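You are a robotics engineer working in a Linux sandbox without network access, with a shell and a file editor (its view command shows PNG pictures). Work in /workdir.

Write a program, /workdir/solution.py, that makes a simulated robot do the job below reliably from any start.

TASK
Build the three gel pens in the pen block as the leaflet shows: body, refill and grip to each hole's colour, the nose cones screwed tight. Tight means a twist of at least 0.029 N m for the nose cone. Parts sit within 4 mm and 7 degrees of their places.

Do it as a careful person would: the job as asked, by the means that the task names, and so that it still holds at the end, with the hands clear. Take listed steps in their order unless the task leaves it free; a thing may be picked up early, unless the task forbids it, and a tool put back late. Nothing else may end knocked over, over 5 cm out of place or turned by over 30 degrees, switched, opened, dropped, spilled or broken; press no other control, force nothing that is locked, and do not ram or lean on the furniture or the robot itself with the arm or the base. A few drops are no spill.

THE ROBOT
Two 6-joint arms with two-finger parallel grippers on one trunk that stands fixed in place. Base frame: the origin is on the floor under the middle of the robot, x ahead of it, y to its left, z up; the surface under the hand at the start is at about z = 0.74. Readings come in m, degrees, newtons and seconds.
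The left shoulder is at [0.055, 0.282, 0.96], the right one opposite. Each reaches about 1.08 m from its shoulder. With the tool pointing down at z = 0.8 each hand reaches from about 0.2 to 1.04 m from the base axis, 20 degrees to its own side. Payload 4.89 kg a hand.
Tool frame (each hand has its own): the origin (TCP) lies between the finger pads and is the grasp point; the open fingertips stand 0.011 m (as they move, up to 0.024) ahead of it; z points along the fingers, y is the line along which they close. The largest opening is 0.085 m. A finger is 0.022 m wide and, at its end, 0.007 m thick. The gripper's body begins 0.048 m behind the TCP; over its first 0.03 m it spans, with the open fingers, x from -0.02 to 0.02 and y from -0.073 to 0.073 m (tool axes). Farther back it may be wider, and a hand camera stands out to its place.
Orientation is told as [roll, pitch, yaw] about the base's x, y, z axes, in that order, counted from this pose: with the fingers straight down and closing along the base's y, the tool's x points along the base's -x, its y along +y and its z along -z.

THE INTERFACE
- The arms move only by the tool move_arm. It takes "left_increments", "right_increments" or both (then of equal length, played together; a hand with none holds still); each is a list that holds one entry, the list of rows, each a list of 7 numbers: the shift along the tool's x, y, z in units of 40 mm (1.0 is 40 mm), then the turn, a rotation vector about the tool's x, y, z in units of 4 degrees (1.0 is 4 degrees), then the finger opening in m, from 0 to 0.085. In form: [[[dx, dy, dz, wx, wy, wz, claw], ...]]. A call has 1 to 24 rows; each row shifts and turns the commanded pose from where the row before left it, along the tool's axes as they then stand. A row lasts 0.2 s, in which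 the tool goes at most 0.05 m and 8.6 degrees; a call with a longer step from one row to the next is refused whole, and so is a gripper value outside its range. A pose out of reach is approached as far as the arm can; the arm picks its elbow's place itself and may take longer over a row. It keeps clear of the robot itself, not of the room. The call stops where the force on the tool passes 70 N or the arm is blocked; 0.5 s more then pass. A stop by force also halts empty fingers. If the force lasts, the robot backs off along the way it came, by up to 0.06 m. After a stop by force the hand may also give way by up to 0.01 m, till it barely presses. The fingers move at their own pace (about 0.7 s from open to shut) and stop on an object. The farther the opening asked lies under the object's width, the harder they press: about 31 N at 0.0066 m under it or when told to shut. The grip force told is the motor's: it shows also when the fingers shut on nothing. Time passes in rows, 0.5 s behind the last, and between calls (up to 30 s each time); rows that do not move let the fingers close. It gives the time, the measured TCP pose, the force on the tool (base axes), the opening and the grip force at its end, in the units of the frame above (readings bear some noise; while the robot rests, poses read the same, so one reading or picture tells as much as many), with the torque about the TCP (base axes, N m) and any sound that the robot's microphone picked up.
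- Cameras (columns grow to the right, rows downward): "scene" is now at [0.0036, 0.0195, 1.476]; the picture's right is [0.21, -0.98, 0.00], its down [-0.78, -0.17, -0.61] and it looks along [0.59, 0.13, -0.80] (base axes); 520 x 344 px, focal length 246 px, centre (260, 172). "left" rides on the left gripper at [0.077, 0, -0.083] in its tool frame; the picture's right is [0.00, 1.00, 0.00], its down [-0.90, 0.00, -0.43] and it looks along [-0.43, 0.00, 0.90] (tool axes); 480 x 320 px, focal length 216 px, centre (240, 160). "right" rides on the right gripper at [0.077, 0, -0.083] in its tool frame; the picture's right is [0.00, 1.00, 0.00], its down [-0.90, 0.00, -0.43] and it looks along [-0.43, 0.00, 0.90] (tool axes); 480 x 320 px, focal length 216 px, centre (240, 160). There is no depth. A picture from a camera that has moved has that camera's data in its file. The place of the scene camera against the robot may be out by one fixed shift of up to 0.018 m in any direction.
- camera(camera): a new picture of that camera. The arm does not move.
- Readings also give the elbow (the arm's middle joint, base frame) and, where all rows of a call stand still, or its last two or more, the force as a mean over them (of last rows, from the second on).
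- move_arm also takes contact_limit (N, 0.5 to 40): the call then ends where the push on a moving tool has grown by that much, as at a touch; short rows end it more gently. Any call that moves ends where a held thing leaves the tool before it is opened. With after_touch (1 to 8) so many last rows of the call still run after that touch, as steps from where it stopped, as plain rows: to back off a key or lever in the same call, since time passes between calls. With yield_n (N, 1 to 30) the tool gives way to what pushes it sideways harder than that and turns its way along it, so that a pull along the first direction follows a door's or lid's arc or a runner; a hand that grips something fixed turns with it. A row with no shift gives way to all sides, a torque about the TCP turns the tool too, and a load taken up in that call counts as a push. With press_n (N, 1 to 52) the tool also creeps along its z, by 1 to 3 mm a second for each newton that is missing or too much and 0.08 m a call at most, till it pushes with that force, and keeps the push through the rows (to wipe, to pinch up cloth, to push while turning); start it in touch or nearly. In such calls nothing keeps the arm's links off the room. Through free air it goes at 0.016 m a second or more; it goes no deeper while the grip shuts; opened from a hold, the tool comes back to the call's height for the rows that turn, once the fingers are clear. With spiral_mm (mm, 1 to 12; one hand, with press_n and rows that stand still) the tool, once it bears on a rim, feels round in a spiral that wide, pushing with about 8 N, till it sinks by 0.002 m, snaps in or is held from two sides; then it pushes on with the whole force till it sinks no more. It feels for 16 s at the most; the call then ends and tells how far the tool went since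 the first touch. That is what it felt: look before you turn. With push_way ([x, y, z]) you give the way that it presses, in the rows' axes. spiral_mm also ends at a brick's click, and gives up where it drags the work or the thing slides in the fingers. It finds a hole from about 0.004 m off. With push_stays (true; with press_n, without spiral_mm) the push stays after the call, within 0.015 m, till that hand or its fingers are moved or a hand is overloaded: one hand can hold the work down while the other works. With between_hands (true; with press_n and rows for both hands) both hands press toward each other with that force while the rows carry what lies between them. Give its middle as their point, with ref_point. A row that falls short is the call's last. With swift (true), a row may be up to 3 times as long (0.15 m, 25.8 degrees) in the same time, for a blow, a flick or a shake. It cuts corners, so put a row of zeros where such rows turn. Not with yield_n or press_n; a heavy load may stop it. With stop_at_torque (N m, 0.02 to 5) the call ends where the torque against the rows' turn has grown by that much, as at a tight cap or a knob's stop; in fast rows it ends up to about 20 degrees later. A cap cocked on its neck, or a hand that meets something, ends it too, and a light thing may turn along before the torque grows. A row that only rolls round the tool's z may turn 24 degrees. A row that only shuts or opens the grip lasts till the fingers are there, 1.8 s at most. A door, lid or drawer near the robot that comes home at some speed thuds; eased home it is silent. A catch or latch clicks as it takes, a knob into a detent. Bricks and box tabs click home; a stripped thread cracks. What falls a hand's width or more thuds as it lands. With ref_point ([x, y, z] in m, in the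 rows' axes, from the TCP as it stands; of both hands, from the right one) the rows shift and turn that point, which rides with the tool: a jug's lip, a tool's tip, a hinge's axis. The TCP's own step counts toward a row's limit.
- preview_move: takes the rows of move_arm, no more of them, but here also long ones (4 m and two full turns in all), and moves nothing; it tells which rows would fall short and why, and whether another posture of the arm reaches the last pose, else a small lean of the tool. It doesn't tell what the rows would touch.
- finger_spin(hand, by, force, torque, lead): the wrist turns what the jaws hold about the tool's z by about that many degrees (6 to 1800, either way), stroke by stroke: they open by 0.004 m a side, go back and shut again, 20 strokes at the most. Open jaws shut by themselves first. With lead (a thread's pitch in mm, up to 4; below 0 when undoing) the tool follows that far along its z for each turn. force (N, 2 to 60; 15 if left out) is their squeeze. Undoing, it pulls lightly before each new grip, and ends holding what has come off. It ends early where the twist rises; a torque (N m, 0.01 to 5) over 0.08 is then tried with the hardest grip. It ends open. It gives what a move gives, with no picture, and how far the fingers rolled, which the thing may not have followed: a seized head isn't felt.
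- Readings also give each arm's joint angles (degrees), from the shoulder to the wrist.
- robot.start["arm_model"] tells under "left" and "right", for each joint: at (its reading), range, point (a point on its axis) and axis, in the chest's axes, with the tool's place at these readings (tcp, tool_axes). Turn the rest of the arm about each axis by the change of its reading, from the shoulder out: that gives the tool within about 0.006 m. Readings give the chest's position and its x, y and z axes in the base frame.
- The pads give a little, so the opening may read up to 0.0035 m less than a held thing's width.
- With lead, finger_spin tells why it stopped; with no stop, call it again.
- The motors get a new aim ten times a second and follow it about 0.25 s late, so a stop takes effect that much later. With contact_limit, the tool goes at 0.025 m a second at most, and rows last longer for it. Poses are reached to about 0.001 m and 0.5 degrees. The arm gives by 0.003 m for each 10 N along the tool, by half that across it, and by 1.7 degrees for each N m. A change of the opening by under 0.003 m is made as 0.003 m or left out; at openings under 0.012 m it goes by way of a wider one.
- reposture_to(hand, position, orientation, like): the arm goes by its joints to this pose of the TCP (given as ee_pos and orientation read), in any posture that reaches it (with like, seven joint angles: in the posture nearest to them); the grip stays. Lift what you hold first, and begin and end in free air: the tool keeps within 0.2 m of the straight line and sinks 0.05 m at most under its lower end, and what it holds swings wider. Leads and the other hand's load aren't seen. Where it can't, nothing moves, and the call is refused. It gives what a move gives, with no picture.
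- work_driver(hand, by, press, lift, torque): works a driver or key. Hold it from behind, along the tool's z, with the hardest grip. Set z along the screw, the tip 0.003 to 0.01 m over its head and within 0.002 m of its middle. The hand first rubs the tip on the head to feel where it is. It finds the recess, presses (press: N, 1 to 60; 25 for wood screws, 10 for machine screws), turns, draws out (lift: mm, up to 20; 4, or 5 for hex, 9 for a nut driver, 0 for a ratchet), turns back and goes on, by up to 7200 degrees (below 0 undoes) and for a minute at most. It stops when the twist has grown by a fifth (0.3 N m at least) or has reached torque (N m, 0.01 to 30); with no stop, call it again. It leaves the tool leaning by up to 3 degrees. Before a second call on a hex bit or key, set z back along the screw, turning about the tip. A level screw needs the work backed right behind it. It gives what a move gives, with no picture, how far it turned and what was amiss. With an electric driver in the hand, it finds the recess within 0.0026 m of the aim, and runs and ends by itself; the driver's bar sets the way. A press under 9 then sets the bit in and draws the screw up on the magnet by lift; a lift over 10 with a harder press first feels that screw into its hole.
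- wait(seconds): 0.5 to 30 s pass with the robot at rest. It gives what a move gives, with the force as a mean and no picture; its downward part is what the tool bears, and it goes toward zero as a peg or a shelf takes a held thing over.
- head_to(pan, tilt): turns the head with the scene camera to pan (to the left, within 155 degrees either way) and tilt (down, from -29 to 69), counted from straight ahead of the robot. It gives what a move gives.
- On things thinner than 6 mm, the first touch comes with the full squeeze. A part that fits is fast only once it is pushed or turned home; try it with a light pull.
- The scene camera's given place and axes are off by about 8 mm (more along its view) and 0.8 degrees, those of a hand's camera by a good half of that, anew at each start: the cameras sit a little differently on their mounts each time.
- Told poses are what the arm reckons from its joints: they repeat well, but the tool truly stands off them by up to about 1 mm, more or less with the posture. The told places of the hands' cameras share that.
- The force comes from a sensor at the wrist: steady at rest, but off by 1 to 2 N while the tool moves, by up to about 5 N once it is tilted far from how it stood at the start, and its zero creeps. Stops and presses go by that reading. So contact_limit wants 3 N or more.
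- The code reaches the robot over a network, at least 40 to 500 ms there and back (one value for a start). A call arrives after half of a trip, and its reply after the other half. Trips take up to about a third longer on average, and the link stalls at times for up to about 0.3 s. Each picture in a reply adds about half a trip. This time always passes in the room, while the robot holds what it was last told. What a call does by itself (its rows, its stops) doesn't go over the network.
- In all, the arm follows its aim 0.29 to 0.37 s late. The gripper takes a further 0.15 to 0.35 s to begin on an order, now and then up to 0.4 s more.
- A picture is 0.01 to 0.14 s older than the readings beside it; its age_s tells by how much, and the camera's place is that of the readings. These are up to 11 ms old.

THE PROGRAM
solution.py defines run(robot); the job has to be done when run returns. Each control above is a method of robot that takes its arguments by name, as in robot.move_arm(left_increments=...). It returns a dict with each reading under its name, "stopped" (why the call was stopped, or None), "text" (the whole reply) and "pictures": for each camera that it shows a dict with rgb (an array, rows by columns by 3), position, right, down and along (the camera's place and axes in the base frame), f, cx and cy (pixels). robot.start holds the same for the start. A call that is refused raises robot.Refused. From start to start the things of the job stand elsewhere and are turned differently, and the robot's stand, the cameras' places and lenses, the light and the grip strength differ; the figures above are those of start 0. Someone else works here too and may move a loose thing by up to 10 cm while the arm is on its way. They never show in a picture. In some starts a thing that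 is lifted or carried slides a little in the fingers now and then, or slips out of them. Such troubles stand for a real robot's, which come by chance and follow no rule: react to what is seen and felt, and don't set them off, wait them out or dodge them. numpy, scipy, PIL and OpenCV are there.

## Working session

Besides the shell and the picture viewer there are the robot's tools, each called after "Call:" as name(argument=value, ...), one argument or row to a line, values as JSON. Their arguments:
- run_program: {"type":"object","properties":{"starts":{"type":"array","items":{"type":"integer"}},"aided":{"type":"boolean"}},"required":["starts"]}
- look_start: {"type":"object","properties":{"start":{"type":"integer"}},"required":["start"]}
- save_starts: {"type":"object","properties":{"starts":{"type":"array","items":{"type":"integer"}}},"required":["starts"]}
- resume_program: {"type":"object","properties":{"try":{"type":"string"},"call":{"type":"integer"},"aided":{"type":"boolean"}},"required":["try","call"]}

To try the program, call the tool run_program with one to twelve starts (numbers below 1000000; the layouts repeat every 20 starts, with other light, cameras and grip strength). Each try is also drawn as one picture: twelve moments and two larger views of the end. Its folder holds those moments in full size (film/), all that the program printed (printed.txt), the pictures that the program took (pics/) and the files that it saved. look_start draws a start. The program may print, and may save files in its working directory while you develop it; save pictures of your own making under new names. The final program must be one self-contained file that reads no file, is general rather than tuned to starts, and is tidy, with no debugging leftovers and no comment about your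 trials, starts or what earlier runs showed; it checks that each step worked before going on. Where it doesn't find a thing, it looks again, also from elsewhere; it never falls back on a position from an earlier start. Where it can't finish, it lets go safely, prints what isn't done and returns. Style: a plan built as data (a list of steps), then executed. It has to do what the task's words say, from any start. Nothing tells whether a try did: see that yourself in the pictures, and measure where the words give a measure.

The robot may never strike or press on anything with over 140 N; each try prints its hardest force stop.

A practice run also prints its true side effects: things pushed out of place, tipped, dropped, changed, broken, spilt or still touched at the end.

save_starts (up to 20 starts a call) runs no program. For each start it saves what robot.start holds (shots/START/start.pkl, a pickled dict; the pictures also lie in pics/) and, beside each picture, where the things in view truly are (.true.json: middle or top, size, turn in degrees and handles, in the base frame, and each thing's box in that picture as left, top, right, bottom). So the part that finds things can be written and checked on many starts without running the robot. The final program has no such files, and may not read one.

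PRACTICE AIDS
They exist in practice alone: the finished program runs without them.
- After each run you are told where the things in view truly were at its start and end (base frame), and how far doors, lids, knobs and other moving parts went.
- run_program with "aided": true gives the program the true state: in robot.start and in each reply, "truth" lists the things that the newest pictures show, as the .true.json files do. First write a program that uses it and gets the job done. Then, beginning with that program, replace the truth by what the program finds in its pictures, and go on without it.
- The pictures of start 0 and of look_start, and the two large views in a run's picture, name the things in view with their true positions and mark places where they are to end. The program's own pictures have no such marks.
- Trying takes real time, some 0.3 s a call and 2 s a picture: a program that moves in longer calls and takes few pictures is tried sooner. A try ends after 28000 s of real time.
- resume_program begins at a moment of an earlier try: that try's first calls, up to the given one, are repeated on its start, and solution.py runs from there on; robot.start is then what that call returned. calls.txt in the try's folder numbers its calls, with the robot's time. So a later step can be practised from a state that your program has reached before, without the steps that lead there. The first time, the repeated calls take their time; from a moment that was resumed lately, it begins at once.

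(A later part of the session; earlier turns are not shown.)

```bash
cd /workdir; sed -n 520,600p src/p6_builder.py; cat src/p5_choices.py
```

```text
        return Teamwork(axes[np.argmin(rolls)], holds, min(merit, holds[0][2])) if holds and merit > 0 else None

    def back_off(self):
        """Takes the working hand straight up off the pen, and then the helping hand away."""
        block = self.bench.block
        for arm in (self.left, self.right):
            if arm is self.holding or block.pose is None or flat_dist(arm.position, block.pose) > 0.14:
                continue
            if arm.load is None:
                arm.set_claw(max(arm.claw, SCREW_OPENING))
                rise = NECK_TOP + 0.06 - arm.aim[2]
            else:
                rise = hover_height(arm.load.kind) - self.held(arm).point(-arm.load.kind.half)[2]
            if rise > 0.002:
                arm.line(arm.aim + rise * UP, speed=0.025, contact_limit=15)
        self.let_go()

    def clear_hands(self):
        """Lets go safely and takes both hands away."""
        self.back_off()
        for arm in (self.left, self.right):
            if arm.load is not None:
                self.park(self.other(arm))
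                self.put_aside(arm)
        for arm in (self.left, self.right, self.left):
            self.park(arm)


# ---------------------------------------------------------------- the plan

@dataclass(frozen=True)
class Step:
    name: str
    skill: str
    arguments: tuple = ()
    pen: str = None     # the steps of one pen depend on each other; all depend on those of no pen
    tries: int = 3


PLAN = [Step("find the stands", "lay_out"),
        Step("set the left camera true", "calibrate", ("left",)),
        Step("set the right camera true", "calibrate", ("right",)),
        Step("look over the parts board", "take_stock", ("board",)),
        Step("look over the pen rest", "take_stock", ("rest",))]
PLAN += [Step(f"put in the {colour} body", "mount", (BODY, colour), colour, 6) for colour in COLOURS]
PLAN += [Step(f"put in the {colour} refill", "mount", (REFILL, colour), colour, 6) for colour in COLOURS]
PLAN += [Step(f"put on the {colour} grip", "mount", (GRIP, colour), colour, 6) for colour in COLOURS]
PLAN += [step for colour in COLOURS for step in (Step(f"put a nose cone on the {colour} pen", "mount", (CONE, colour), colour, 6),
                                                 Step(f"screw the {colour} pen's nose cone tight", "screw", (colour,), colour))]


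def attempt(builder, skill, *arguments):
    """Runs one skill. Gives the trouble that stopped it, or None."""
    try:
        getattr(builder, skill)(*arguments)
    except (Trouble, builder.robot.Refused) as trouble:
        return trouble
    return None


def run(robot):
    builder, undone = Builder(robot), []
    for step in PLAN:
        if any(failed.pen in (None, step.pen) for failed in undone):
            undone.append(step)
            continue
        for _ in range(step.tries):
            trouble = attempt(builder, step.skill, *step.arguments)
            if trouble is None:
                break
            print(f"{step.name}: {trouble}")
            attempt(builder, "clear_hands")
            if isinstance(trouble, Lost):
                break
        if trouble is not None:
            undone.append(step)
    attempt(builder, "clear_hands")
    print("Not done: " + "; ".join(step.name for step in undone) if undone else "All three pens are built.")


# ---------------------------------------------------------------- choosing poses

NECK_TOP, HOLE_MOUTH = 0.884, 0.782
# Per kind: the stations at which the pads may end below, the span that they can grip, and a full grip's length.
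GRIPPING = {BODY: ((-0.028, -0.018, -0.008), (-0.059, 0.032), 0.022),
            REFILL: ((0.0, 0.012), (-0.05, 0.0375), 0.022),
            GRIP: ((-0.007, -0.002, 0.002, 0.006), (-0.014, 0.014), 0.013),
            CONE: ((-0.0118,), (-0.011, -0.005), 0.006)}


@dataclass
class Grasp:
    """A pose of the open hand round a part, and how the part then lies in the tool's axes."""
    position: np.ndarray
    axes: np.ndarray
    opening: float
    load: Part
    merit: float = 0.0


def pad_span(load, shift=0.0):
    """The stations between which a held part's axis runs over the pads."""
    tip = fingertip(2 * max(load.kind.radii))
    centre = (load.centre + shift * np.cross(load.axis, (0, 1, 0)))[::2]
    ends = (np.array([[-PAD_HALF_WIDTH, tip - PAD_LENGTH], [PAD_HALF_WIDTH, tip]]) - centre) / (load.axis[::2] + 1e-9)
    return ends.min(0).max(), ends.max(0).min()


def holds(part):
    """Ways to have a part between the pads so that it can go onto a pen, each with its merit."""
    lower_ends, (low, high), full = GRIPPING[part.kind]
    tip = np.array([0, 0, fingertip(2 * max(part.kind.radii))])
    for lean, offset, lower_end in product(range(-90, 91, 15), np.arange(-0.02, 0.0201, 0.002), lower_ends):
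        axis = attitude(0, lean).T @ UP
        load = replace(part, centre=tip + offset * np.cross(axis, (0, 1, 0)), axis=axis)
        load.centre = load.centre + (pad_span(load)[0] - lower_end) * axis
        spans = np.array([pad_span(load, shift) for shift in (-0.002, 0, 0.002)])
        cover = (np.minimum(spans[:, 1], high) - np.maximum(spans[:, 0], low)).min()
        if cover > 0.5 * full:
            wander = np.abs(spans[:, 0] - lower_end).max() * (part.kind is CONE)
            off_middle = abs(load.point(np.clip(spans[1].mean(), low, high))[0])
            yield load, 1.5 * min(cover / full, 1) - 150 * wander - 25 * off_middle - 0.5 * (lean / 90) ** 2


def aligned(load, axis, spins):
    """Tool axes that bring a held part onto an axis, turned about it by each of the spins."""
    return turn(np.radians(spins)[:, None] * axis) @ frame_along(axis) @ frame_along(load.axis).T


def pen_grasps(part):
    """Grasps of a part from which it can go straight onto a pen."""
    grasps = []
    for (load, merit), sign in product(holds(part), (1, -1) if part.kind is GRIP else (1,)):
        for axes in aligned(load, sign * part.axis, np.arange(0, 360, 15)):
            if axes[2, 2] < -0.4:
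                merit_here = merit - 0.5 * (angle_between(axes[:, 2], -UP) / 90) ** 2 - 0.8 * abs(axes[2, 1])
                grasps.append(Grasp(part.centre - axes @ load.centre, axes, 2 * max(part.kind.radii), load, merit_here))
    return grasps


def any_grasps(part):
    """Grasps that serve to lift a part out of a tight place: across it, end to end or in between."""
    grasps, kind = [], part.kind
    for yaw, pitch in product(bearing(part.axis) + np.arange(0, 360, 15), range(-45, 46, 15)):
        axes = attitude(yaw, pitch)
        endwise = abs(part.axis @ axes[:, 1])
        if kind.half > 0.03 and endwise > 0.1:
            continue
        width = 2 * (endwise * kind.half + np.sqrt(max(1 - endwise ** 2, 0)) * max(kind.radii))
        middle = part.point(-0.004 * (kind is CONE) * (1 - endwise)) + 0.007 * abs(part.axis[2]) * (kind is GRIP) * UP
        askew = np.sin(2 * np.arccos(min(endwise / max(np.hypot(*part.axis[:2]), 0.3), 1)))
        for aside, depth in product((-0.008, -0.004, 0, 0.004, 0.008), (0.0005, 0.002, 0.004, 0.007)):
            position = middle - axes @ (aside, 0, fingertip(width) - depth)
            merit = 1 + 150 * min(depth, 0.004) - 50 * abs(aside) - 1.2 * askew - 0.3 * endwise - 0.3 * abs(pitch) / 45
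            grasps.append(Grasp(position, axes, width, part.moved(-axes.T @ position, axes.T), merit))
    return grasps


def best_grasp(arm, grasps, boxes, least_gap, least_merit=-np.inf):
    """The best grasp that the arm reaches from above with room round the fingers, or None."""
    grasps = sorted(grasps, key=lambda grasp: -grasp.merit)
    positions, axes, widths = columns((grasp.position, grasp.axes, round(grasp.opening, 3)) for grasp in grasps)
    tips = positions[:, None] + lattice((-0.011, 0.011), (-0.008, 0, 0.008), 0.024) @ axes.transpose(0, 2, 1)
    near = [box for box in boxes if box.distance(positions[0]) < 0.5]
    hopeful = clearance(np.concatenate([tips, np.zeros((len(grasps), 6, 1))], 2), near) > least_gap - 0.001
    order = np.flatnonzero(hopeful & (arm.chain.inverse(positions, axes)[1] > 4))[:3000]
    best = None
    for chunk in np.array_split(order, len(order) // 100 + 1):
        if not len(chunk) or grasps[chunk[0]].merit + 1.6 < least_merit:
            break
        for width, slack in product(np.unique(widths[chunk]), (0.009, 0.005)):
            left = chunk[widths[chunk] == width]
            gaps = np.full(len(left), 0.003)
            for opening, lift in ((width + slack, 0), (width, 0), (width + slack, 0.012), (width + slack, 0.04)):
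                gaps = np.minimum(gaps, arm.room(positions[left] + lift * UP, axes[left], opening, near)[0])
                left, gaps = left[gaps > least_gap], gaps[gaps > least_gap]
            for i, gap in zip(left, gaps):
                if grasps[i].merit + 350 * gap + 70 * slack > least_merit:
                    least_merit = grasps[i].merit + 350 * gap + 70 * slack
                    best = replace(grasps[i], opening=width + slack, merit=least_merit)
    return best


def rim_height(kind):
    return HOLE_MOUTH if kind is BODY else NECK_TOP


def tool_position(load, axes, seat, bottom):
    """Where the TCP is when the held part is on the pen's axis with its lower end at a height."""
    return seat.point((bottom - seat.centre[2]) / seat.axis[2] + load.kind.half) - axes @ load.centre


def deepest(load):
    """The height of a part's lower end when the hand has taken it as far as it can."""
    kind = load.kind
    if kind is REFILL:
        return NECK_TOP - kind.half - pad_span(load)[0]
    return kind.seat - kind.half + 0.003 * (kind is CONE)


def hover_height(kind):
    return {BODY: HOLE_MOUTH + 0.02, REFILL: NECK_TOP + 0.015}.get(kind, NECK_TOP + 0.03)


def screwing_position(body):
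    """Where the TCP is when the fingertips take the nose cone's rim, just above the grip."""
    return body.point(0.8822 - BODY.seat + fingertip(0.013))


def ease(gaps, spare):
    """A merit for room round an arm and in its joints; below 0 where there is too little."""
    return np.where((gaps > 0.0025) & (spare > 2), 50 * np.minimum(gaps, 0.02) + np.minimum(spare, 25) / 25, -9)


def seatings(arm, load, seat, boxes):
    """Tool axes in which the arm can put a held part on the pen, the best first, with their merits.

    A part that is already upright in the hand keeps its turn if it can."""
    axes = aligned(load, seat.axis, np.arange(0, 360, 15))
    bonus = np.zeros(len(axes))
    if arm.load is not None and angle_between(arm.aim_axes @ load.axis, seat.axis) < 30:
        off = np.cross(arm.aim_axes @ load.axis, seat.axis)
        axes = np.vstack([axes, [turn(unit(off) * np.arcsin(np.linalg.norm(off))) @ arm.aim_axes]])
        bonus = np.append(bonus, 2 if flat_dist(arm.aim, seat.centre) < 0.06 else 0.2)
    width = 2 * max(load.kind.radii)
    merits = np.min([ease(*arm.room(tool_position(load, axes, seat, bottom) + lift * UP, axes, opening, boxes))
                     for bottom, lift, opening in ((deepest(load), 0, width + 0.012), (deepest(load), 0.06, width + 0.012),
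                                                   (hover_height(load.kind), 0.01, width))], 0)
    return [(axes[i], merits[i] + bonus[i]) for i in np.argsort(-merits - bonus) if merits[i] > 0]


HOLD_OPENING, HOLD_APPROACH = 0.026, 0.06


def side_holds(body):
    """Poses in which a hand holds a standing body from the side, with merits yet to be cut down."""
    turns = product(range(0, 360, 10), (-66, -58, -50, -42, 42, 50, 58, 66, 74))
    axes = turn(np.cross(UP, body.axis)) @ np.array([attitude(yaw, pitch) for yaw, pitch in turns])
    return [(body.point(0.002) - turned @ (0, 0, 0.012), turned, np.inf) for turned in axes]


def clear_holds(arm, holds, boxes):
    """The holds that the arm can reach into past the boxes, the best first."""
    for back in (0, HOLD_APPROACH, HOLD_APPROACH / 2):
        if holds:
            positions, axes, merits = columns(holds)
            merits = np.minimum(merits, ease(*arm.room(positions - back * axes[:, :, 2], axes, HOLD_OPENING, boxes)))
            holds = [(positions[i], axes[i], merits[i]) for i in np.argsort(-merits) if merits[i] > 0]
    return holds


@dataclass
class Teamwork:
    """The working hand's axes on a pen, and the poses in which the other hand can hold the body meanwhile."""
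    axes: np.ndarray
    holds: list
    merit: float


def viewpoints(arm, marks, distance, place, slant, boxes, blockers):
    """Poses that show the marks at a place in the arm's picture, with their lines of sight and their costs."""
    target = marks.mean(0)
    axes = np.array([attitude(yaw, pitch) for yaw in range(-180, 180, 20) for pitch in range(-55, 96, 15)])
    sights = axes @ unit(CAMERA_ALONG + place[0] * np.array([0, 1, 0]) + place[1] * np.array([-0.9, 0, -0.43]))
    slants = np.degrees(np.arccos(-sights[:, 2]))
    axes, sights = (array[(slants >= slant[0]) & (slants <= slant[1])] for array in (axes, sights))
    cameras = target - distance * sights
    positions = cameras - axes @ CAMERA_AT
    gaps, spare = arm.room(positions, axes, WIDE, boxes)
    hidden = np.array([np.any([box.hides(marks, camera) for box in blockers], 0).mean() for camera in cameras])
    shade = np.linalg.norm((positions - 0.08 * axes[:, :, 2] - target)[:, :2], axis=1)
    good = (gaps > 0.018) & (spare > 6)
    return positions[good], axes[good], sights[good], (2 * hidden + 0.5 * ramp(shade, 0.12, 0.04))[good]
```

```bash
cd /workdir; cat src/p4_parts.py
```

```text
# ---------------------------------------------------------------- the parts

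@dataclass(frozen=True)
class Kind:
    """A round part. Stations count from its middle toward the end that is up in the pen."""
    name: str
    stations: tuple
    radii: tuple
    dyed: tuple         # the stations between which it has the pen's colour
    seat: float         # the height of its middle in the finished pen
    least: float        # the least likeness at which it counts as seen
    claw: float         # the opening to ask for when gripping it
    least_opening: float
    good_grasp: float   # the merit below which it is first moved to the bare table
    push: float
    lying_tilt: float = 90.0

    def radius(self, along):
        return np.interp(along, self.stations, self.radii)

    @property
    def half(self):
        return self.stations[-1]


BODY = Kind("body", (-0.066, 0.032, 0.0321, 0.066), (0.0057, 0.0057, 0.00475, 0.00475), (-0.059, 0.032),
            seat=0.818, least=0.65, claw=0.0, least_opening=0.008, good_grasp=0.5, push=4)
REFILL = Kind("refill", (-0.0555, 0.0375, 0.0376, 0.0555), (0.0028, 0.0028, 0.002, 0.0008), (-0.0555, 0.0375),
              seat=0.844, least=0.85, claw=0.0, least_opening=0.0025, good_grasp=0.5, push=4)
GRIP = Kind("grip", (-0.014, 0.014), (0.00665, 0.00665), (-0.014, 0.014),
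            seat=0.864, least=0.7, claw=0.006, least_opening=0.0069, good_grasp=1.8, push=6)
CONE = Kind("nose cone", (-0.011, -0.005, 0.011), (0.00645, 0.00645, 0.0028), (),
            seat=0.889, least=0.33, claw=0.0, least_opening=0.005, good_grasp=1.3, push=5, lying_tilt=103.0)
KINDS = (BODY, REFILL, GRIP, CONE)


@dataclass
class Part:
    kind: Kind
    colour: str
    centre: np.ndarray
    axis: np.ndarray
    score: float = 0.0
    leaning: bool = False

    def point(self, along):
        return self.centre + along * self.axis

    def tilt(self):
        return angle_between(self.axis, UP)

    def moved(self, position, axes):
        return replace(self, centre=position + axes @ self.centre, axis=axes @ self.axis)

    def balls(self):
        stations = np.linspace(-self.kind.half + 0.003, self.kind.half - 0.003, int(self.kind.half / 0.003))
        return np.column_stack([self.point(stations[:, None]), self.kind.radius(stations)])

    def boxes(self):
        """Rods that enclose it closely."""
        kind, frame = self.kind, frame_along(self.axis)
        if kind is CONE:
            return [rod(self.point(-0.0065), self.point(-0.0035), 0.0066), rod(self.point(0), self.point(0.008), 0.0045)]
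        radius = max(kind.radii)
        return [Box(self.centre, frame, np.array([0, 0, kind.half - radius / 2]), radius)]


def outline(kind):
    """Points round a part's outline: station, angle from the outermost way, which end, and length of edge."""
    low, high = kind.dyed or (-kind.half, kind.half)
    count = 12 if kind.half > 0.03 else 7
    rows = [(low + (i + 0.5) * (high - low) / count, side * np.pi / 2, 0, (high - low) / count)
            for i in range(count) for side in (-1, 1)]
    rows += [(station, angle, end, 0.52 * kind.radius(station))
             for station, end in ((low, -1), (high, 1)) for angle in np.radians(np.arange(-75, 76, 30))]
    rows += [(station, side * np.pi / 2, 0, 0.006) for station in np.arange(high + 0.003, kind.half, 0.005) for side in (-1, 1)]
    return np.array(rows).T


def likeness(kind, colour, views, poses, margin, blockers):
    """How well parts at these poses (rows of middle and axis) match the pictures.

    An outline matches where the part's colour ends on it, and where a smooth background breaks off at it."""
    station, angle, end, length = (column[:, None] for column in outline(kind))
    radius, main = kind.radius(station), station[:, 0] <= (kind.dyed or (0, kind.half))[1]
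    centre, axis = poses[:, None, :3], unit(poses[:, None, 3:])
    spine = centre + station * axis
    evidence, trust = (colour, 1.0) if kind.dyed else ("odd", 0.25)
    total, count = np.zeros(len(poses)), np.full(len(poses), 0.5)
    for view in views:
        ray = unit(centre - view.position)
        slant = (ray * axis).sum(-1, keepdims=True)
        side, onward = unit(np.cross(axis, ray)), unit(axis - slant * ray)
        radial = np.cos(angle) * end * -np.sign(slant) * unit(ray - slant * axis) + np.sin(angle) * side
        normal = np.cos(angle) * end * onward + np.sin(angle) * side * np.where(end, np.abs(slant), 1)
        weight = (length * np.where(end, np.linalg.norm(normal, axis=-1, keepdims=True), np.sqrt(1.000001 - slant ** 2)))[..., 0]
        points = spine + radius * radial
        edge = view.project(points)
        out = view.project(points + 0.001 * unit(normal)) - edge
        step = unit(out) * np.maximum(np.linalg.norm(out, axis=-1, keepdims=True) * margin * 1000, 1.2)
        core = view.project(spine + 0.4 * radius * radial - end * 0.003 * axis)
        inner, outer, middle, around = sample(view.maps[evidence], np.stack([edge - step, edge + step, core, edge + step + 2 * out]))
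        rises = np.diff(sample(view.maps["tone"], edge + np.array([-1, 1, 3, 5])[:, None, None, None] * step), axis=0)
        jump, kink, rough = np.tanh(6 * np.linalg.norm([rises[0], *np.diff(rises, axis=0)], axis=-1))
        match = 0.25 * jump + 0.6 * (kink - rough * ~np.isnan(around))
        match += trust * main * (inner - outer + 0.5 * (middle - np.nan_to_num(around)))
        shown = ~np.isnan(match)
        for box in blockers:
            shown &= ~box.hides(points, view.position)
        weight = weight / weight.sum(1, keepdims=True) * shown
        total += (weight * np.nan_to_num(match)).sum(1)
        count += 0.3 * (weight.sum(1) > 0.05) + 0.7 * weight.sum(1)
    return total / count


def ground_height(points, plates):
    height = np.full(points.shape[:-1], TABLE)
    for box in plates:
        over = (np.abs((points - box.centre) @ box.axes)[..., :2] < box.half[:2]).all(-1)
        height = np.where(over, np.maximum(height, box.centre[2] + box.half[2]), height)
    return height


def gap_below(kind, poses, plates):
    """How far each pose hovers over the table or the plates."""
    stations = np.linspace(-kind.half, kind.half, 9)[:, None]
    axis = unit(poses[:, None, 3:])
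    lowest = poses[:, None, :3] + stations * axis + kind.radius(stations) * unit(axis * axis[..., 2:] - UP)
    return (lowest[..., 2] - ground_height(lowest, plates)).min(1)


def rested(kind, poses, tilt, plates):
    """The poses set to one tilt and let down on the ground."""
    level = unit(poses[:, 3:] * (1, 1, 0))
    poses = np.column_stack([poses[:, :3], level * np.sin(np.radians(tilt)) + UP * np.cos(np.radians(tilt))])
    poses[:, 2] -= gap_below(kind, poses, plates)
    return poses


def fit_part(guess, views, blockers, settle=lambda poses: poses, cost=lambda poses: 0):
    """The pose near the guess that matches best. `settle` and `cost` bring in what is known of it."""
    kind, pose = guess.kind, np.concatenate([guess.centre, guess.axis])
    spread = np.repeat([0.002, 0.18 * min(1, 0.014 / kind.half)], 3)
    for margin, share in ((0.002, 1.0), (0.0009, 0.4)):
        pose, fit = climb(lambda x: likeness(kind, guess.colour, views, settle(x), margin, blockers) - cost(x),
                          pose, share * spread, rounds=6, crowd=70)
    pose = settle(pose[None])[0]
    return replace(guess, centre=pose[:3], axis=unit(pose[3:]), score=fit)


def staying(pose, shift=(0.004, 0.004, 0.0004), sway=(0.08, 0.08, 0.006)):
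    """A cost for straying from a pose."""
    def cost(poses):
        return 0.02 * (((poses[:, :3] - pose[:3]) / shift) ** 2 + ((unit(poses[:, 3:]) - pose[3:]) / sway) ** 2).sum(1)
    return cost


def find_near(kind, colour, spot, views, blockers, plates, props):
    """The best match for a part near a spot: lying, standing or, if that matches clearly better, leaning on a prop."""
    def best_starts(tilts, count):
        if kind.half < 0.03:
            steps = np.arange(-2, 3) * 0.003
            poses = np.array([[*point, *way] for point in lattice(spot[0] + steps, spot[1] + steps, 0) for way in circle(12)])
        else:
            poses = np.array([[*(spot + step * way), *way] for step in np.linspace(-0.04, 0.04, 9) for way in circle(72)])
        poses = np.vstack([rested(kind, poses[::1 if tilt else 12], tilt, plates) for tilt in tilts])
        scores = likeness(kind, colour, views, poses, 0.002, blockers)
        for _ in range(count):
            best = poses[np.argmax(scores)]
            scores[poses[:, 3:] @ best[3:] > 0.8] = -1
            yield Part(kind, colour, best[:3], best[3:])

    def hovering(poses):
        return kind.least * (0.14 + 0.35 * np.tanh(np.abs(gap_below(kind, poses, plates)) / 0.002) ** 2)

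    small = kind.half < 0.03
    fits = [fit_part(start, views, blockers, lambda poses: rested(kind, poses, start.tilt(), plates))
            for start in best_starts((kind.lying_tilt, 0) if small else (90,), 2 if kind is GRIP else 3)]
    best = max(fits, key=lambda part: part.score)
    if best.score > kind.least / 2 and clearance(best.balls()[None], props)[0] < 0.004:
        fits += [replace(fit_part(start, views, blockers, cost=hovering), leaning=True)
                 for start in [best] + list(best_starts((65, 135), 2) if small else ())]
    return max(fits, key=lambda part: part.score)


def fit_held(part, pads, views, blockers):
    """Where a part truly is that may have slid or swung between the pads, whose middle and axes are given."""
    middle, axes = pads
    pose = np.concatenate([part.centre, part.axis])
    starts = [part.moved(middle - spin @ middle + slide * UP, spin)
              for spin in turn(np.radians(np.arange(-32, 33, 2 if part.kind.half > 0.03 else 8))[:, None] * axes[:, 1])
              for slide in np.arange(-0.015, 0.0061, 0.003)]
    poses = np.array([np.concatenate([start.centre, start.axis]) for start in starts])

    def cost(tries):
        strayed = ((tries[:, :3] - pose[:3]) ** 2).sum(1) / 0.004 ** 2 + ((unit(tries[:, 3:]) - pose[3:]) ** 2).sum(1) / 0.15 ** 2
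        askew = (unit(tries[:, 3:]) @ axes[:, 1] / 0.02) ** 2 + ((tries[:, :3] - pose[:3]) @ axes[:, 1] / 0.002) ** 2
        return 0.07 * np.tanh(strayed / 2) + 0.02 * askew

    best = starts[np.argmax(likeness(part.kind, part.colour, views, poses, 0.002, blockers) - cost(poses))]
    return max((fit_part(start, views, blockers, cost=cost) for start in (part, best)), key=lambda fit: fit.score)


def peaks(evidence, views, middle, reach, plates, clutter, count):
    """Spots on the table and the plates where the pictures agree on something."""
    steps = np.arange(-reach, reach, 0.0025)
    spots = np.stack(np.meshgrid(middle[0] + steps, middle[1] + steps, [0.0], indexing="ij"), -1)[:, :, 0]
    spots[..., 2] = ground_height(spots, plates) + 0.007
    total, seen = np.zeros(spots.shape[:2]), np.full(spots.shape[:2], 0.7)
    for view in views:
        image = np.where(view.cover(clutter), np.nan, view.maps[evidence])
        if evidence == "odd":
            image = image * (1 - view.maps["vivid"])
        value = sample(np.float32(image), view.project(spots))
        total, seen = total + np.nan_to_num(value), seen + ~np.isnan(value)
    blob = blur(total / seen, 1.3) - blur(total / seen, 6)
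    tops = np.argwhere((blob == ndimage.maximum_filter(blob, 5)) & (blob > 0.07))
    return [spots[i, j] for i, j in sorted(tops, key=lambda top: -blob[tuple(top)])[:count]]


# ---------------------------------------------------------------- what is known of the table

class Bench:
    """The stands, the loose parts, the pens as far as they are built, and what else is in the way."""

    def __init__(self):
        self.block, self.board, self.rest, self.leaflet = Block(), Board(), Rest(), Leaflet()
        self.holes = {}
        self.loose = []
        self.bodies = {}
        self.built = {colour: [] for colour in COLOURS}
        self.clutter = []
        self.bare = np.zeros((0, 3))
        self.room = [slab((-1, -2, 0), (2, 2, TABLE)), slab((-0.3, -0.12, 0), (0.02, 0.12, 1.1)),
                     rod((-0.01, 0, 1.1), (-0.01, 0, 1.5), 0.08), slab((1.08, -2, 0), (2, 2, 2)), slab((-1, 0.85, 0), (2, 2, 2))]

    def seat(self, kind, colour):
        """The part as it sits in the finished pen."""
        hole = self.block.place(self.block.spots)[self.holes[colour]]
        body = self.bodies.get(colour) or Part(BODY, colour, at_height(hole, BODY.seat), UP)
        return Part(kind, colour if kind.dyed else None, body.point(kind.seat - BODY.seat), body.axis)

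    def pens(self, but=None):
        return [box for colour in COLOURS if colour != but for kind in self.built[colour]
                for box in self.seat(kind, colour).boxes()]

    def stands(self):
        return [box for stand in (self.block, self.board, self.rest, self.leaflet) for box in stand.boxes()] + self.clutter

    def plates(self):
        return [stand.boxes()[0] for stand in (self.board, self.rest, self.block)]

    def blockers(self):
        return self.plates() + [self.board.boxes()[1], self.leaflet.boxes()[0]]

    def boxes(self, but=None, but_pen=None):
        """Everything in the way, the table first, but for one loose part and one colour's pen."""
        loose = [box for part in self.loose if part is not but for box in part.boxes()]
        return self.room + self.stands() + self.pens(but_pen) + loose

    def lay_out(self, view):
        """Finds the stands, heaps of cloth and bare places in a picture of the whole table. Tells whether it did."""
        self.clutter = []
        for stand in (self.block, self.board, self.rest, self.leaflet):
            if stand.search([view], (0.6, 0.1), 0.5) < stand.least:
                return False
        xs = np.arange(0.35, 1.05, 0.005)
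        spots = lattice(xs, np.arange(-0.6, 0.8, 0.005), TABLE + 0.02).reshape(len(xs), -1, 3)
        strange = np.where(view.cover(self.stands(), 3), 0, view.maps["vivid"])
        labels, _ = ndimage.label(ndimage.binary_opening(sample(np.float32(strange), view.project(spots)) > 0.5, iterations=4))
        for label in range(1, labels.max() + 1):
            middle, size, yaw = cv2.minAreaRect(np.float32(spots[labels == label][:, :2]))
            self.clutter.append(Box(at_height(middle, TABLE), yawed(yaw), np.array([size[0] / 2, size[1] / 2, 0.05]), 0.008))
        spots = lattice(np.arange(0.34, 0.6, 0.02), np.arange(-0.4, 0.55, 0.02), TABLE)
        self.bare = spots[np.nan_to_num(view.at("mat", spots[:, None] + 0.07 * circle(16))).mean(1) > 0.55]
        self.loose = [Part(kind, colour, pose[:3], pose[3:]) for kind, step in ((BODY, 2), (REFILL, 1))
                      for colour, pose in zip(COLOURS, self.homes(kind)[::step])]
        return True

    def follow(self, stand, views):
        """Fits a stand anew, searching round it if it has been moved. Tells how far it is from where it was."""
        before = stand.pose
        stand.pose, score = stand.refined(views, before)
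        if score < stand.sure:
            fitted = stand.pose
            if stand.search(views, before, 0.12) < max(score + 0.2, stand.least):
                stand.pose = fitted if score > stand.least else before
        if stand is self.block:
            stand.pose[2] = before[2] + (stand.pose[2] - before[2] + np.pi / 2) % np.pi - np.pi / 2
            stand.fit_rings(views)
        spin = turn((stand.pose[2] - before[2]) * UP)
        shift = at_height(stand.pose, 0) - spin @ at_height(before, 0)
        if stand is self.block:
            self.bodies = {colour: body.moved(shift, spin) for colour, body in self.bodies.items()}
        return flat_dist(stand.pose, before) + 0.08 * abs(stand.pose[2] - before[2])

    def homes(self, kind):
        """The poses in which parts of this kind are laid out, if they have any."""
        if kind is BODY:
            way = heading(np.degrees(self.rest.pose[2]))
            return [np.concatenate([spot, sign * way]) for spot in self.rest.place(self.rest.cradles) for sign in (1, -1)]
        if kind is REFILL:
            return [np.concatenate([spot + REFILL.half * UP, UP]) for spot in self.board.place(self.board.sockets)]
        return []

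    def missing(self, kind):
        """The colours of this kind that are neither in a pen nor known to lie anywhere; None for a nose cone."""
        known = [part.colour for part in self.loose if part.kind is kind]
        wanted = [colour for colour in COLOURS if kind not in self.built[colour]]
        return [colour for colour in wanted if colour not in known] if kind.dyed else [None] * (len(wanted) - len(known))

    def forget(self, part):
        self.loose = [other for other in self.loose if other is not part]

    def scan(self, views, middle, reach):
        """Finds the loose parts within reach of a spot anew."""
        def taken():
            return [box for part in self.loose for box in part.boxes()] + self.pens()

        def keep(fits):
            for part in sorted(fits, key=lambda part: -part.score):
                solid = taken() + self.leaflet.boxes() + self.clutter
                if (part.score > part.kind.least and part.colour in self.missing(part.kind)
                        and clearance(part.balls()[None], solid)[0] > -0.004):
                    self.loose.append(part)

        self.loose = [part for part in self.loose if flat_dist(part.centre, middle) > reach]
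        blockers, plates = self.blockers(), self.plates()[:2]
        masks = self.board.boxes()[1:] + self.rest.boxes()[1:] + self.block.boxes() + self.leaflet.boxes() + self.clutter
        for kind in KINDS:
            homes = np.array([pose for pose in self.homes(kind) if flat_dist(pose, middle) < reach + 0.005])
            for colour in self.missing(kind) if len(homes) else ():
                pose = homes[np.argmax(likeness(kind, colour, views, homes, 0.0025, blockers))]
                keep([fit_part(Part(kind, colour, pose[:3], pose[3:]), views, blockers, cost=staying(pose))])
            for colour in dict.fromkeys(self.missing(kind)):
                for view in views if kind is CONE else ():
                    view.mark_odd(plates, masks + taken())
                spots = peaks(colour or "odd", views, middle, reach + 0.012, plates, masks + taken(), 2 if colour else 6)
                keep([find_near(kind, colour, spot, views, blockers, plates, self.stands() + taken()) for spot in spots])
```

```bash
cd /workdir; cat src/p3_view.py
```

```text
# ---------------------------------------------------------------- pictures

COLOURS = ("pink", "teal", "purple")
HUES = {"pink": (22, 22, 0.22), "purple": (66, 22, 0.22), "teal": (176, 24, 0.25),
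        "wood": (-68, 36, 0.14), "mat": (-140, 42, 0.10)}
MAT_TINT = np.array([-0.09, -0.08])


def sample(image, pixels):
    """The image at fractional pixel places; not a number outside it."""
    flat = pixels.reshape(-1, 2).astype(np.float32) - 0.5
    padded = np.vstack([flat, np.zeros((-len(flat) % 256, 2), np.float32)]).reshape(-1, 256, 2)
    found = cv2.remap(image, padded, None, cv2.INTER_LINEAR, borderMode=cv2.BORDER_CONSTANT, borderValue=(np.nan,) * 4)
    return found.reshape(-1, *image.shape[2:])[:len(flat)].reshape(*pixels.shape[:-1], *image.shape[2:])


def blur(image, sigma):
    return cv2.GaussianBlur(np.float32(image), (0, 0), sigma)


def ramp(value, low, high):
    return np.clip((value - low) / (high - low), 0, 1)


def lattice(xs, ys, z):
    return np.array([[x, y, z] for x in xs for y in ys], float)


def circle(count):
    angles = np.linspace(0, 2 * np.pi, count, endpoint=False)
    return np.column_stack([np.cos(angles), np.sin(angles), np.zeros(count)])


class Eye:
    """A camera: how it is off on its mount, and what grey looks like in it."""

    def __init__(self, name, arm=None):
        self.name, self.arm, self.lens, self.grey = name, arm, np.zeros(6), None


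class View:
    """A picture with its camera. In its maps, what the robot hides is not a number."""

    def __init__(self, picture, eye, robot_boxes=()):
        self.eye = eye
        self.told = np.array(picture["position"], float)
        self.told_axes = Rotation.from_matrix(
            np.column_stack([picture["right"], picture["down"], picture["along"]])).as_matrix()
        self.focal, self.middle = float(picture["f"]), np.array([picture["cx"], picture["cy"]], float)
        self.settle()
        rgb = np.asarray(picture["rgb"])
        self.size = rgb.shape[:2]
        self.blind = np.where(self.cover(robot_boxes, 3), np.nan, 0).astype(np.float32)
        tone = np.log(blur(rgb, 0.6) + 25)
        smooth = np.log(blur(rgb, 0.9) + 12)
        tint = smooth[..., [0, 2]] - smooth[..., 1:2] + self.blind[..., None]
        if eye.grey is None:
            table = lattice(np.arange(0.35, 0.7, 0.01), np.arange(-0.4, 0.5, 0.01), TABLE)
            eye.grey = np.nanmedian(sample(np.ascontiguousarray(tint), self.project(table)), 0) - MAT_TINT
        self.tint = np.float32(tint - eye.grey)
        self.maps = {"tone": tone + self.blind[..., None], "light": tone.mean(2) + self.blind,
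                     "yellow": self.tint[..., 0] / 2 - self.tint[..., 1], "odd": self.blind}
        strength = np.hypot(self.tint[..., 0], self.tint[..., 1])
        hue = np.degrees(np.arctan2(self.tint[..., 1], self.tint[..., 0]))
        for name, (middle, width, full) in HUES.items():
            off = np.abs((hue - middle + 180) % 360 - 180)
            self.maps[name] = np.float32(ramp(strength, full / 4, full) * ramp(off, width + 4, width - 8))
        self.maps["vivid"] = sum(self.maps[name] for name in COLOURS)

    def settle(self, lens=None):
        """Puts the camera where it truly sits on its mount."""
        bias = np.zeros(3) if self.eye.arm is None else self.eye.arm.bias
        lens = self.eye.lens if lens is None else lens
        self.position, self.axes = self.told - bias + self.told_axes @ lens[:3], self.told_axes @ turn(lens[3:])

    def project(self, points):
        local = (points - self.position) @ self.axes
        return self.middle + self.focal * local[..., :2] / np.maximum(local[..., 2:], 0.01)

    def at(self, name, points):
        return sample(self.maps[name], self.project(points))

    def cover(self, boxes, margin=0):
        """The pixels that the boxes take up."""
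        mask = np.zeros(self.size, np.uint8)
        for box in boxes:
            corners = box.corners()
            if ((corners - self.position) @ self.axes[:, 2]).max() > 0.01:
                cv2.fillConvexPoly(mask, cv2.convexHull(np.int32(8 * (self.project(corners) - 0.5))), 1, shift=3)
        return cv2.dilate(mask, np.ones((2 * margin + 1,) * 2, np.uint8)) > 0

    def mark_odd(self, plates, clutter):
        """Maps what differs from the bare mat or plate around it."""
        tops = [replace(box, centre=box.centre + box.half[2] * UP, half=box.half * (1, 1, 0)) for box in plates]
        ground = np.uint8(1 + self.cover(plates) + self.cover(tops)) * ~self.cover(clutter) * ~np.isnan(self.blind)
        looks = np.nan_to_num(np.dstack([0.55 * self.maps["light"], self.tint]))
        reach = 0.011 * self.focal / (self.position[2] - TABLE)
        odd = np.full(self.size, np.nan, np.float32)
        for label in (1, 2, 3):
            inside = cv2.erode(np.uint8(ground == label), np.ones((4, 4), np.uint8), anchor=(2, 2)) > 0
            inside = cv2.erode(np.uint8(inside), np.ones((2, 2), np.uint8), anchor=(0, 0)) > 0
            weight = np.float32(inside)
            for _ in range(3):
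                small = cv2.resize(np.dstack([looks * weight[..., None], weight]), None, fx=0.25, fy=0.25,
                                   interpolation=cv2.INTER_AREA)
                usual = cv2.resize(blur(small, reach / 4), self.size[::-1])
                off = np.linalg.norm(looks - usual[..., :3] / (usual[..., 3:] + 1e-6), axis=2)
                weight = np.float32(inside / (1 + (off / 0.05) ** 4))
            odd[inside] = ramp(off, 0.025, 0.11)[inside]
        self.maps["odd"] = odd


# ---------------------------------------------------------------- the things that stand on the table

BLOCK_TOP, RING_RADIUS, HOLE_PITCH = 0.7811, 0.01763, 0.055
PLATE_TOP, ROW_PITCH = 0.75, 0.045
ROW = np.array([-ROW_PITCH, 0, ROW_PITCH])
LEAFLET_LEAN, LEAFLET_HALF = np.array([0.134, 0, 0.265]), 0.21


class Stand:
    """A thing that stands flat on the table, with its pose as x, y and yaw in radians."""
    half, top, yaws = None, PLATE_TOP, range(0, 360, 12)
    least, sure = 1.2, 2.0
    rim_cues = (("mat", 1.0), ("light", 1.0))

    def __init__(self):
        self.pose = None

    def local_boxes(self):
        return [slab((-self.half[0], -self.half[1], TABLE), (*self.half, self.top))]

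    def boxes(self):
        return [box.moved(at_height(self.pose, 0), turn(self.pose[2] * UP)) for box in self.local_boxes()]

    def place(self, local, poses=None):
        poses = self.pose if poses is None else poses
        return local @ np.swapaxes(turn(poses[..., 2:] * UP), -1, -2) + (poses * (1, 1, 0))[..., None, :]

    def middle(self):
        return at_height(self.pose, self.top)

    def cues(self, margin):
        """Rows of a map, points where it is high, points where it is low, and a weight."""
        raise NotImplementedError

    def score(self, views, poses, margin):
        total = np.zeros(len(poses))
        pairs = [(name, self.place(high, poses), self.place(low, poses), weight)
                 for name, high, low, weight in self.cues(margin)]
        if self.half is not None:
            out = np.repeat(np.round(circle(4)), 8, 0)
            edge = (out + np.cross(UP, out) * np.tile(np.linspace(-0.85, 0.85, 8), 4)[:, None]) * (*self.half, 0)
            outer, inner = self.place(edge + margin * out, poses), self.place(edge - margin * out, poses)
        for view in views:
            rim = []
            if self.half is not None:
                facing = ((view.position - outer) * (outer - inner)).sum(-1, keepdims=True) > 0
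                level = np.where(facing, TABLE, self.top) * UP
                rim = [(name, outer + level, inner + level, weight) for name, weight in self.rim_cues]
            for name, high, low, weight in pairs + rim:
                step = np.nan_to_num(view.at(name, high) - view.at(name, low))
                total += weight * np.tanh(step * (3 if name == "light" else 1)).mean(1)
        return total / len(views)

    def search(self, views, middle, reach):
        """Tries every yaw at each spot within reach that is not bare mat, and takes the best."""
        steps = np.arange(-reach, reach + 0.001, 0.012)
        spots = lattice(middle[0] + steps, middle[1] + steps, self.top + 0.005)
        bare = np.mean([np.nan_to_num(view.at("mat", spots[:, None] + 0.025 * circle(6)), nan=0.8).mean(1) for view in views], 0)
        spots = spots[(bare < max(0.7, bare.min() + 0.01)) & (spots[:, 0] > 0.3)]
        poses = np.array([[x, y, np.radians(yaw)] for x, y, _ in spots for yaw in self.yaws])
        scores = np.concatenate([self.score(views, chunk, 0.009) for chunk in np.array_split(poses, len(poses) // 2000 + 1)])
        best = poses[np.argmax(scores)]
        turns = (0, np.pi) if max(self.yaws) > 180 else (0,)
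        self.pose, score = max((self.refined(views, best + (0, 0, yaw)) for yaw in turns), key=lambda fit: fit[1])
        return score

    def refined(self, views, pose):
        """The best pose near the given one, and its score."""
        first = pose
        for margin in (0.007, 0.003):
            pose, score = climb(lambda x: self.score(views, x, margin) - 50 * ((x - first)[:, :2] ** 2).sum(1), pose,
                                (margin / 2, margin / 2, margin * 8), rounds=7, crowd=60)
        return pose, score


def dot_cue(name, spots, margin, radius, drop):
    """Small things that stand out from the plate around them."""
    ring = circle(4) @ yawed(45)
    high = spots[:, None] + ring * max(radius - margin, 0)
    low = spots[:, None] + ring * (radius + margin + drop / 2) - drop * UP
    return name, high.reshape(-1, 3), low.reshape(-1, 3), 1.0


class Block(Stand):
    name, least, sure = "pen block", 0.65, 1.3
    half, top, yaws = (0.086, 0.0385), BLOCK_TOP, range(0, 180, 12)
    rim_cues = (("mat", 0.5), ("wood", -0.5))
    spots = lattice((-HOLE_PITCH, 0, HOLE_PITCH), (0,), BLOCK_TOP)

    def cues(self, margin):
        inner = (self.spots[:, None] + circle(12) * max(RING_RADIUS - margin, 0.012)).reshape(-1, 3)
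        outer = (self.spots[:, None] + circle(12) * (RING_RADIUS + margin)).reshape(-1, 3)
        return [("vivid", inner, outer, 1.0), ("wood", outer, inner, 1.0)]

    def holes(self, views):
        """Which hole has which colour."""
        rings = self.place((self.spots[:, None] + circle(12) * 0.013).reshape(-1, 3)).reshape(3, -1, 3)
        shares = {name: sum(np.nan_to_num(view.at(name, rings)).sum(1) for view in views) for name in COLOURS}
        order = max(permutations(COLOURS), key=lambda names: sum(shares[name][i] for i, name in enumerate(names)))
        return {name: i for i, name in enumerate(order)}

    def fit_rings(self, views, calibrate=False):
        """Fits the pose to the rings' edges, and with `calibrate` the camera's mount too. Tells the misfit in pixels."""
        outline = (self.spots[:, None] + circle(48) * RING_RADIUS).reshape(-1, 3)
        eye = views[0].eye
        first = np.concatenate([self.pose, [0.0], eye.lens] if calibrate else [self.pose, [0.0]])
        leeway = np.array([1, 1, 1, 0.02 if calibrate else 0.0003] + [0.004] * 3 + [0.008] * 3)[:len(first)]

        def pixels(view, x):
            view.settle(x[4:] if calibrate else None)
            return view.project(self.place(outline, x[:3]) + x[3] * UP).reshape(3, -1, 2)

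        def misfit(x):
            rows = [((pixels(view, x) - edge) * out).sum(-1)[good] for view, (edge, out, good) in zip(views, seen)]
            return np.concatenate(rows + [2 * (x - first) / leeway])

        x = first
        for reach in (10, 5, 3) if calibrate else (4, 3):
            steps, seen = np.arange(-reach, reach + 0.1, 0.25), []
            for view in views:
                ring = pixels(view, x)
                out = unit((np.roll(ring, -1, 1) - np.roll(ring, 1, 1))[..., ::-1] * (1, -1))
                out *= np.sign((out * (ring - ring.mean(1, keepdims=True))).sum(-1, keepdims=True))
                line, across = ring[..., None, :] + out[..., None, :] * steps[:, None], out[..., None, :]
                rise = np.nan_to_num(sample(view.maps["yellow"], line + across) - sample(view.maps["yellow"], line - across))
                weight = np.maximum(rise - 0.6 * rise.max(-1, keepdims=True), 0) + 1e-9
                edge = ring + out * (weight @ steps / weight.sum(-1))[..., None]
                seen.append((edge, out, (rise.max(-1) > 0.07) & (sample(view.maps["wood"], edge + 3 * out) > 0.2)))
            x = optimize.least_squares(misfit, x, loss="soft_l1", f_scale=0.5, x_scale=0.002).x
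        errors = np.abs(misfit(x)[:-len(x)])
        self.pose = x[:3]
        if calibrate:
            eye.lens = x[4:]
            eye.arm.add_bias(x[3] * UP)
        for view in views:
            view.settle()
        return float(np.median(errors)) if len(errors) > 40 else np.inf


class Board(Stand):
    name, half = "parts board", (0.075, 0.0675)
    pegs = np.vstack([lattice(ROW, (-0.048,), 0.762), lattice(ROW, (0.0,), 0.767)])
    sockets = lattice(ROW, (0.049,), 0.753)

    def local_boxes(self):
        boxes = super().local_boxes() + [slab((-0.0685, 0.036, PLATE_TOP), (0.0685, 0.062, 0.78))]
        for peg in self.pegs:
            boxes += [rod(at_height(peg, PLATE_TOP), at_height(peg, PLATE_TOP + 0.002), 0.0064),
                      rod(at_height(peg, PLATE_TOP), peg - 0.003 * UP, 0.0046)]
        return boxes

    def cues(self, margin):
        xs = np.linspace(-0.06, 0.06, 8)
        return [dot_cue("light", self.pegs * (1, 1, 0) + 0.756 * UP, margin, 0.006, 0.002),
                ("light", lattice(xs, (0.04, 0.058), 0.78), lattice(xs, (0.015, -0.024), PLATE_TOP), 1.0),
                ("mat", lattice(xs, (0.062 + margin,), 0.78), lattice(xs, (0.062 - margin,), 0.78), 0.5)]


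class Rest(Stand):
    name, least, sure = "pen rest", 0.9, 1.3
    half = (0.08, 0.0675)
    posts = lattice((-0.047, 0.022), np.concatenate([ROW - 0.009, ROW + 0.009]), 0.764)
    cradles = lattice((0.0,), ROW, 0.766)

    def local_boxes(self):
        return super().local_boxes() + [slab((x - 0.005, y - 0.013, PLATE_TOP), (x + 0.005, y + 0.013, 0.764))
                                        for x in (-0.047, 0.022) for y in ROW]

    def cues(self, margin):
        xs, lanes = np.linspace(-0.04, 0.015, 5), (-0.0225, 0.0225, 0.0225)
        return [("vivid", lattice(xs, ROW, 0.766), lattice(xs, lanes, 0.755), 1.0),
                ("light", lattice((0.045, 0.06), ROW, 0.766), lattice((0.045, 0.06), lanes, 0.755), 0.7),
                ("light", self.posts, self.posts + (0.006 + margin, 0, -0.006), 0.3)]


class Leaflet(Stand):
    """Its pose is the middle of its foot; it leans back along its x."""
    name, least, sure = "leaflet", 0.8, 0.0
    top, yaws = TABLE, range(-48, 49, 6)

    def local_boxes(self):
        sheet = rod(TABLE * UP, TABLE * UP + LEAFLET_LEAN, 0.004)
        return [replace(sheet, half=sheet.half + (0, LEAFLET_HALF + 0.008, 0)),
                slab((0.1, -LEAFLET_HALF, TABLE), (0.2, LEAFLET_HALF, 0.9)),
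                slab((-0.003, -LEAFLET_HALF - 0.018, TABLE), (0.21, LEAFLET_HALF + 0.018, TABLE + 0.004))]

    def cues(self, margin):
        foot, slope = lattice((0,), np.linspace(-0.2, 0.2, 20), TABLE), unit(LEAFLET_LEAN) * margin
        sides = np.array([(0, y, TABLE) + share * LEAFLET_LEAN for y in (-LEAFLET_HALF, LEAFLET_HALF)
                          for share in np.linspace(0.05, 0.95, 10)])
        out, before = np.sign(sides) * (0, margin, 0), foot - (margin, 0, 0)
        return [("mat", before, foot + slope, 1.0), ("light", foot + slope, before, 1.0),
                ("light", sides - out, sides + out, 1.0),
                ("light", foot + LEAFLET_LEAN - slope, foot + LEAFLET_LEAN + slope, 0.3)]
```

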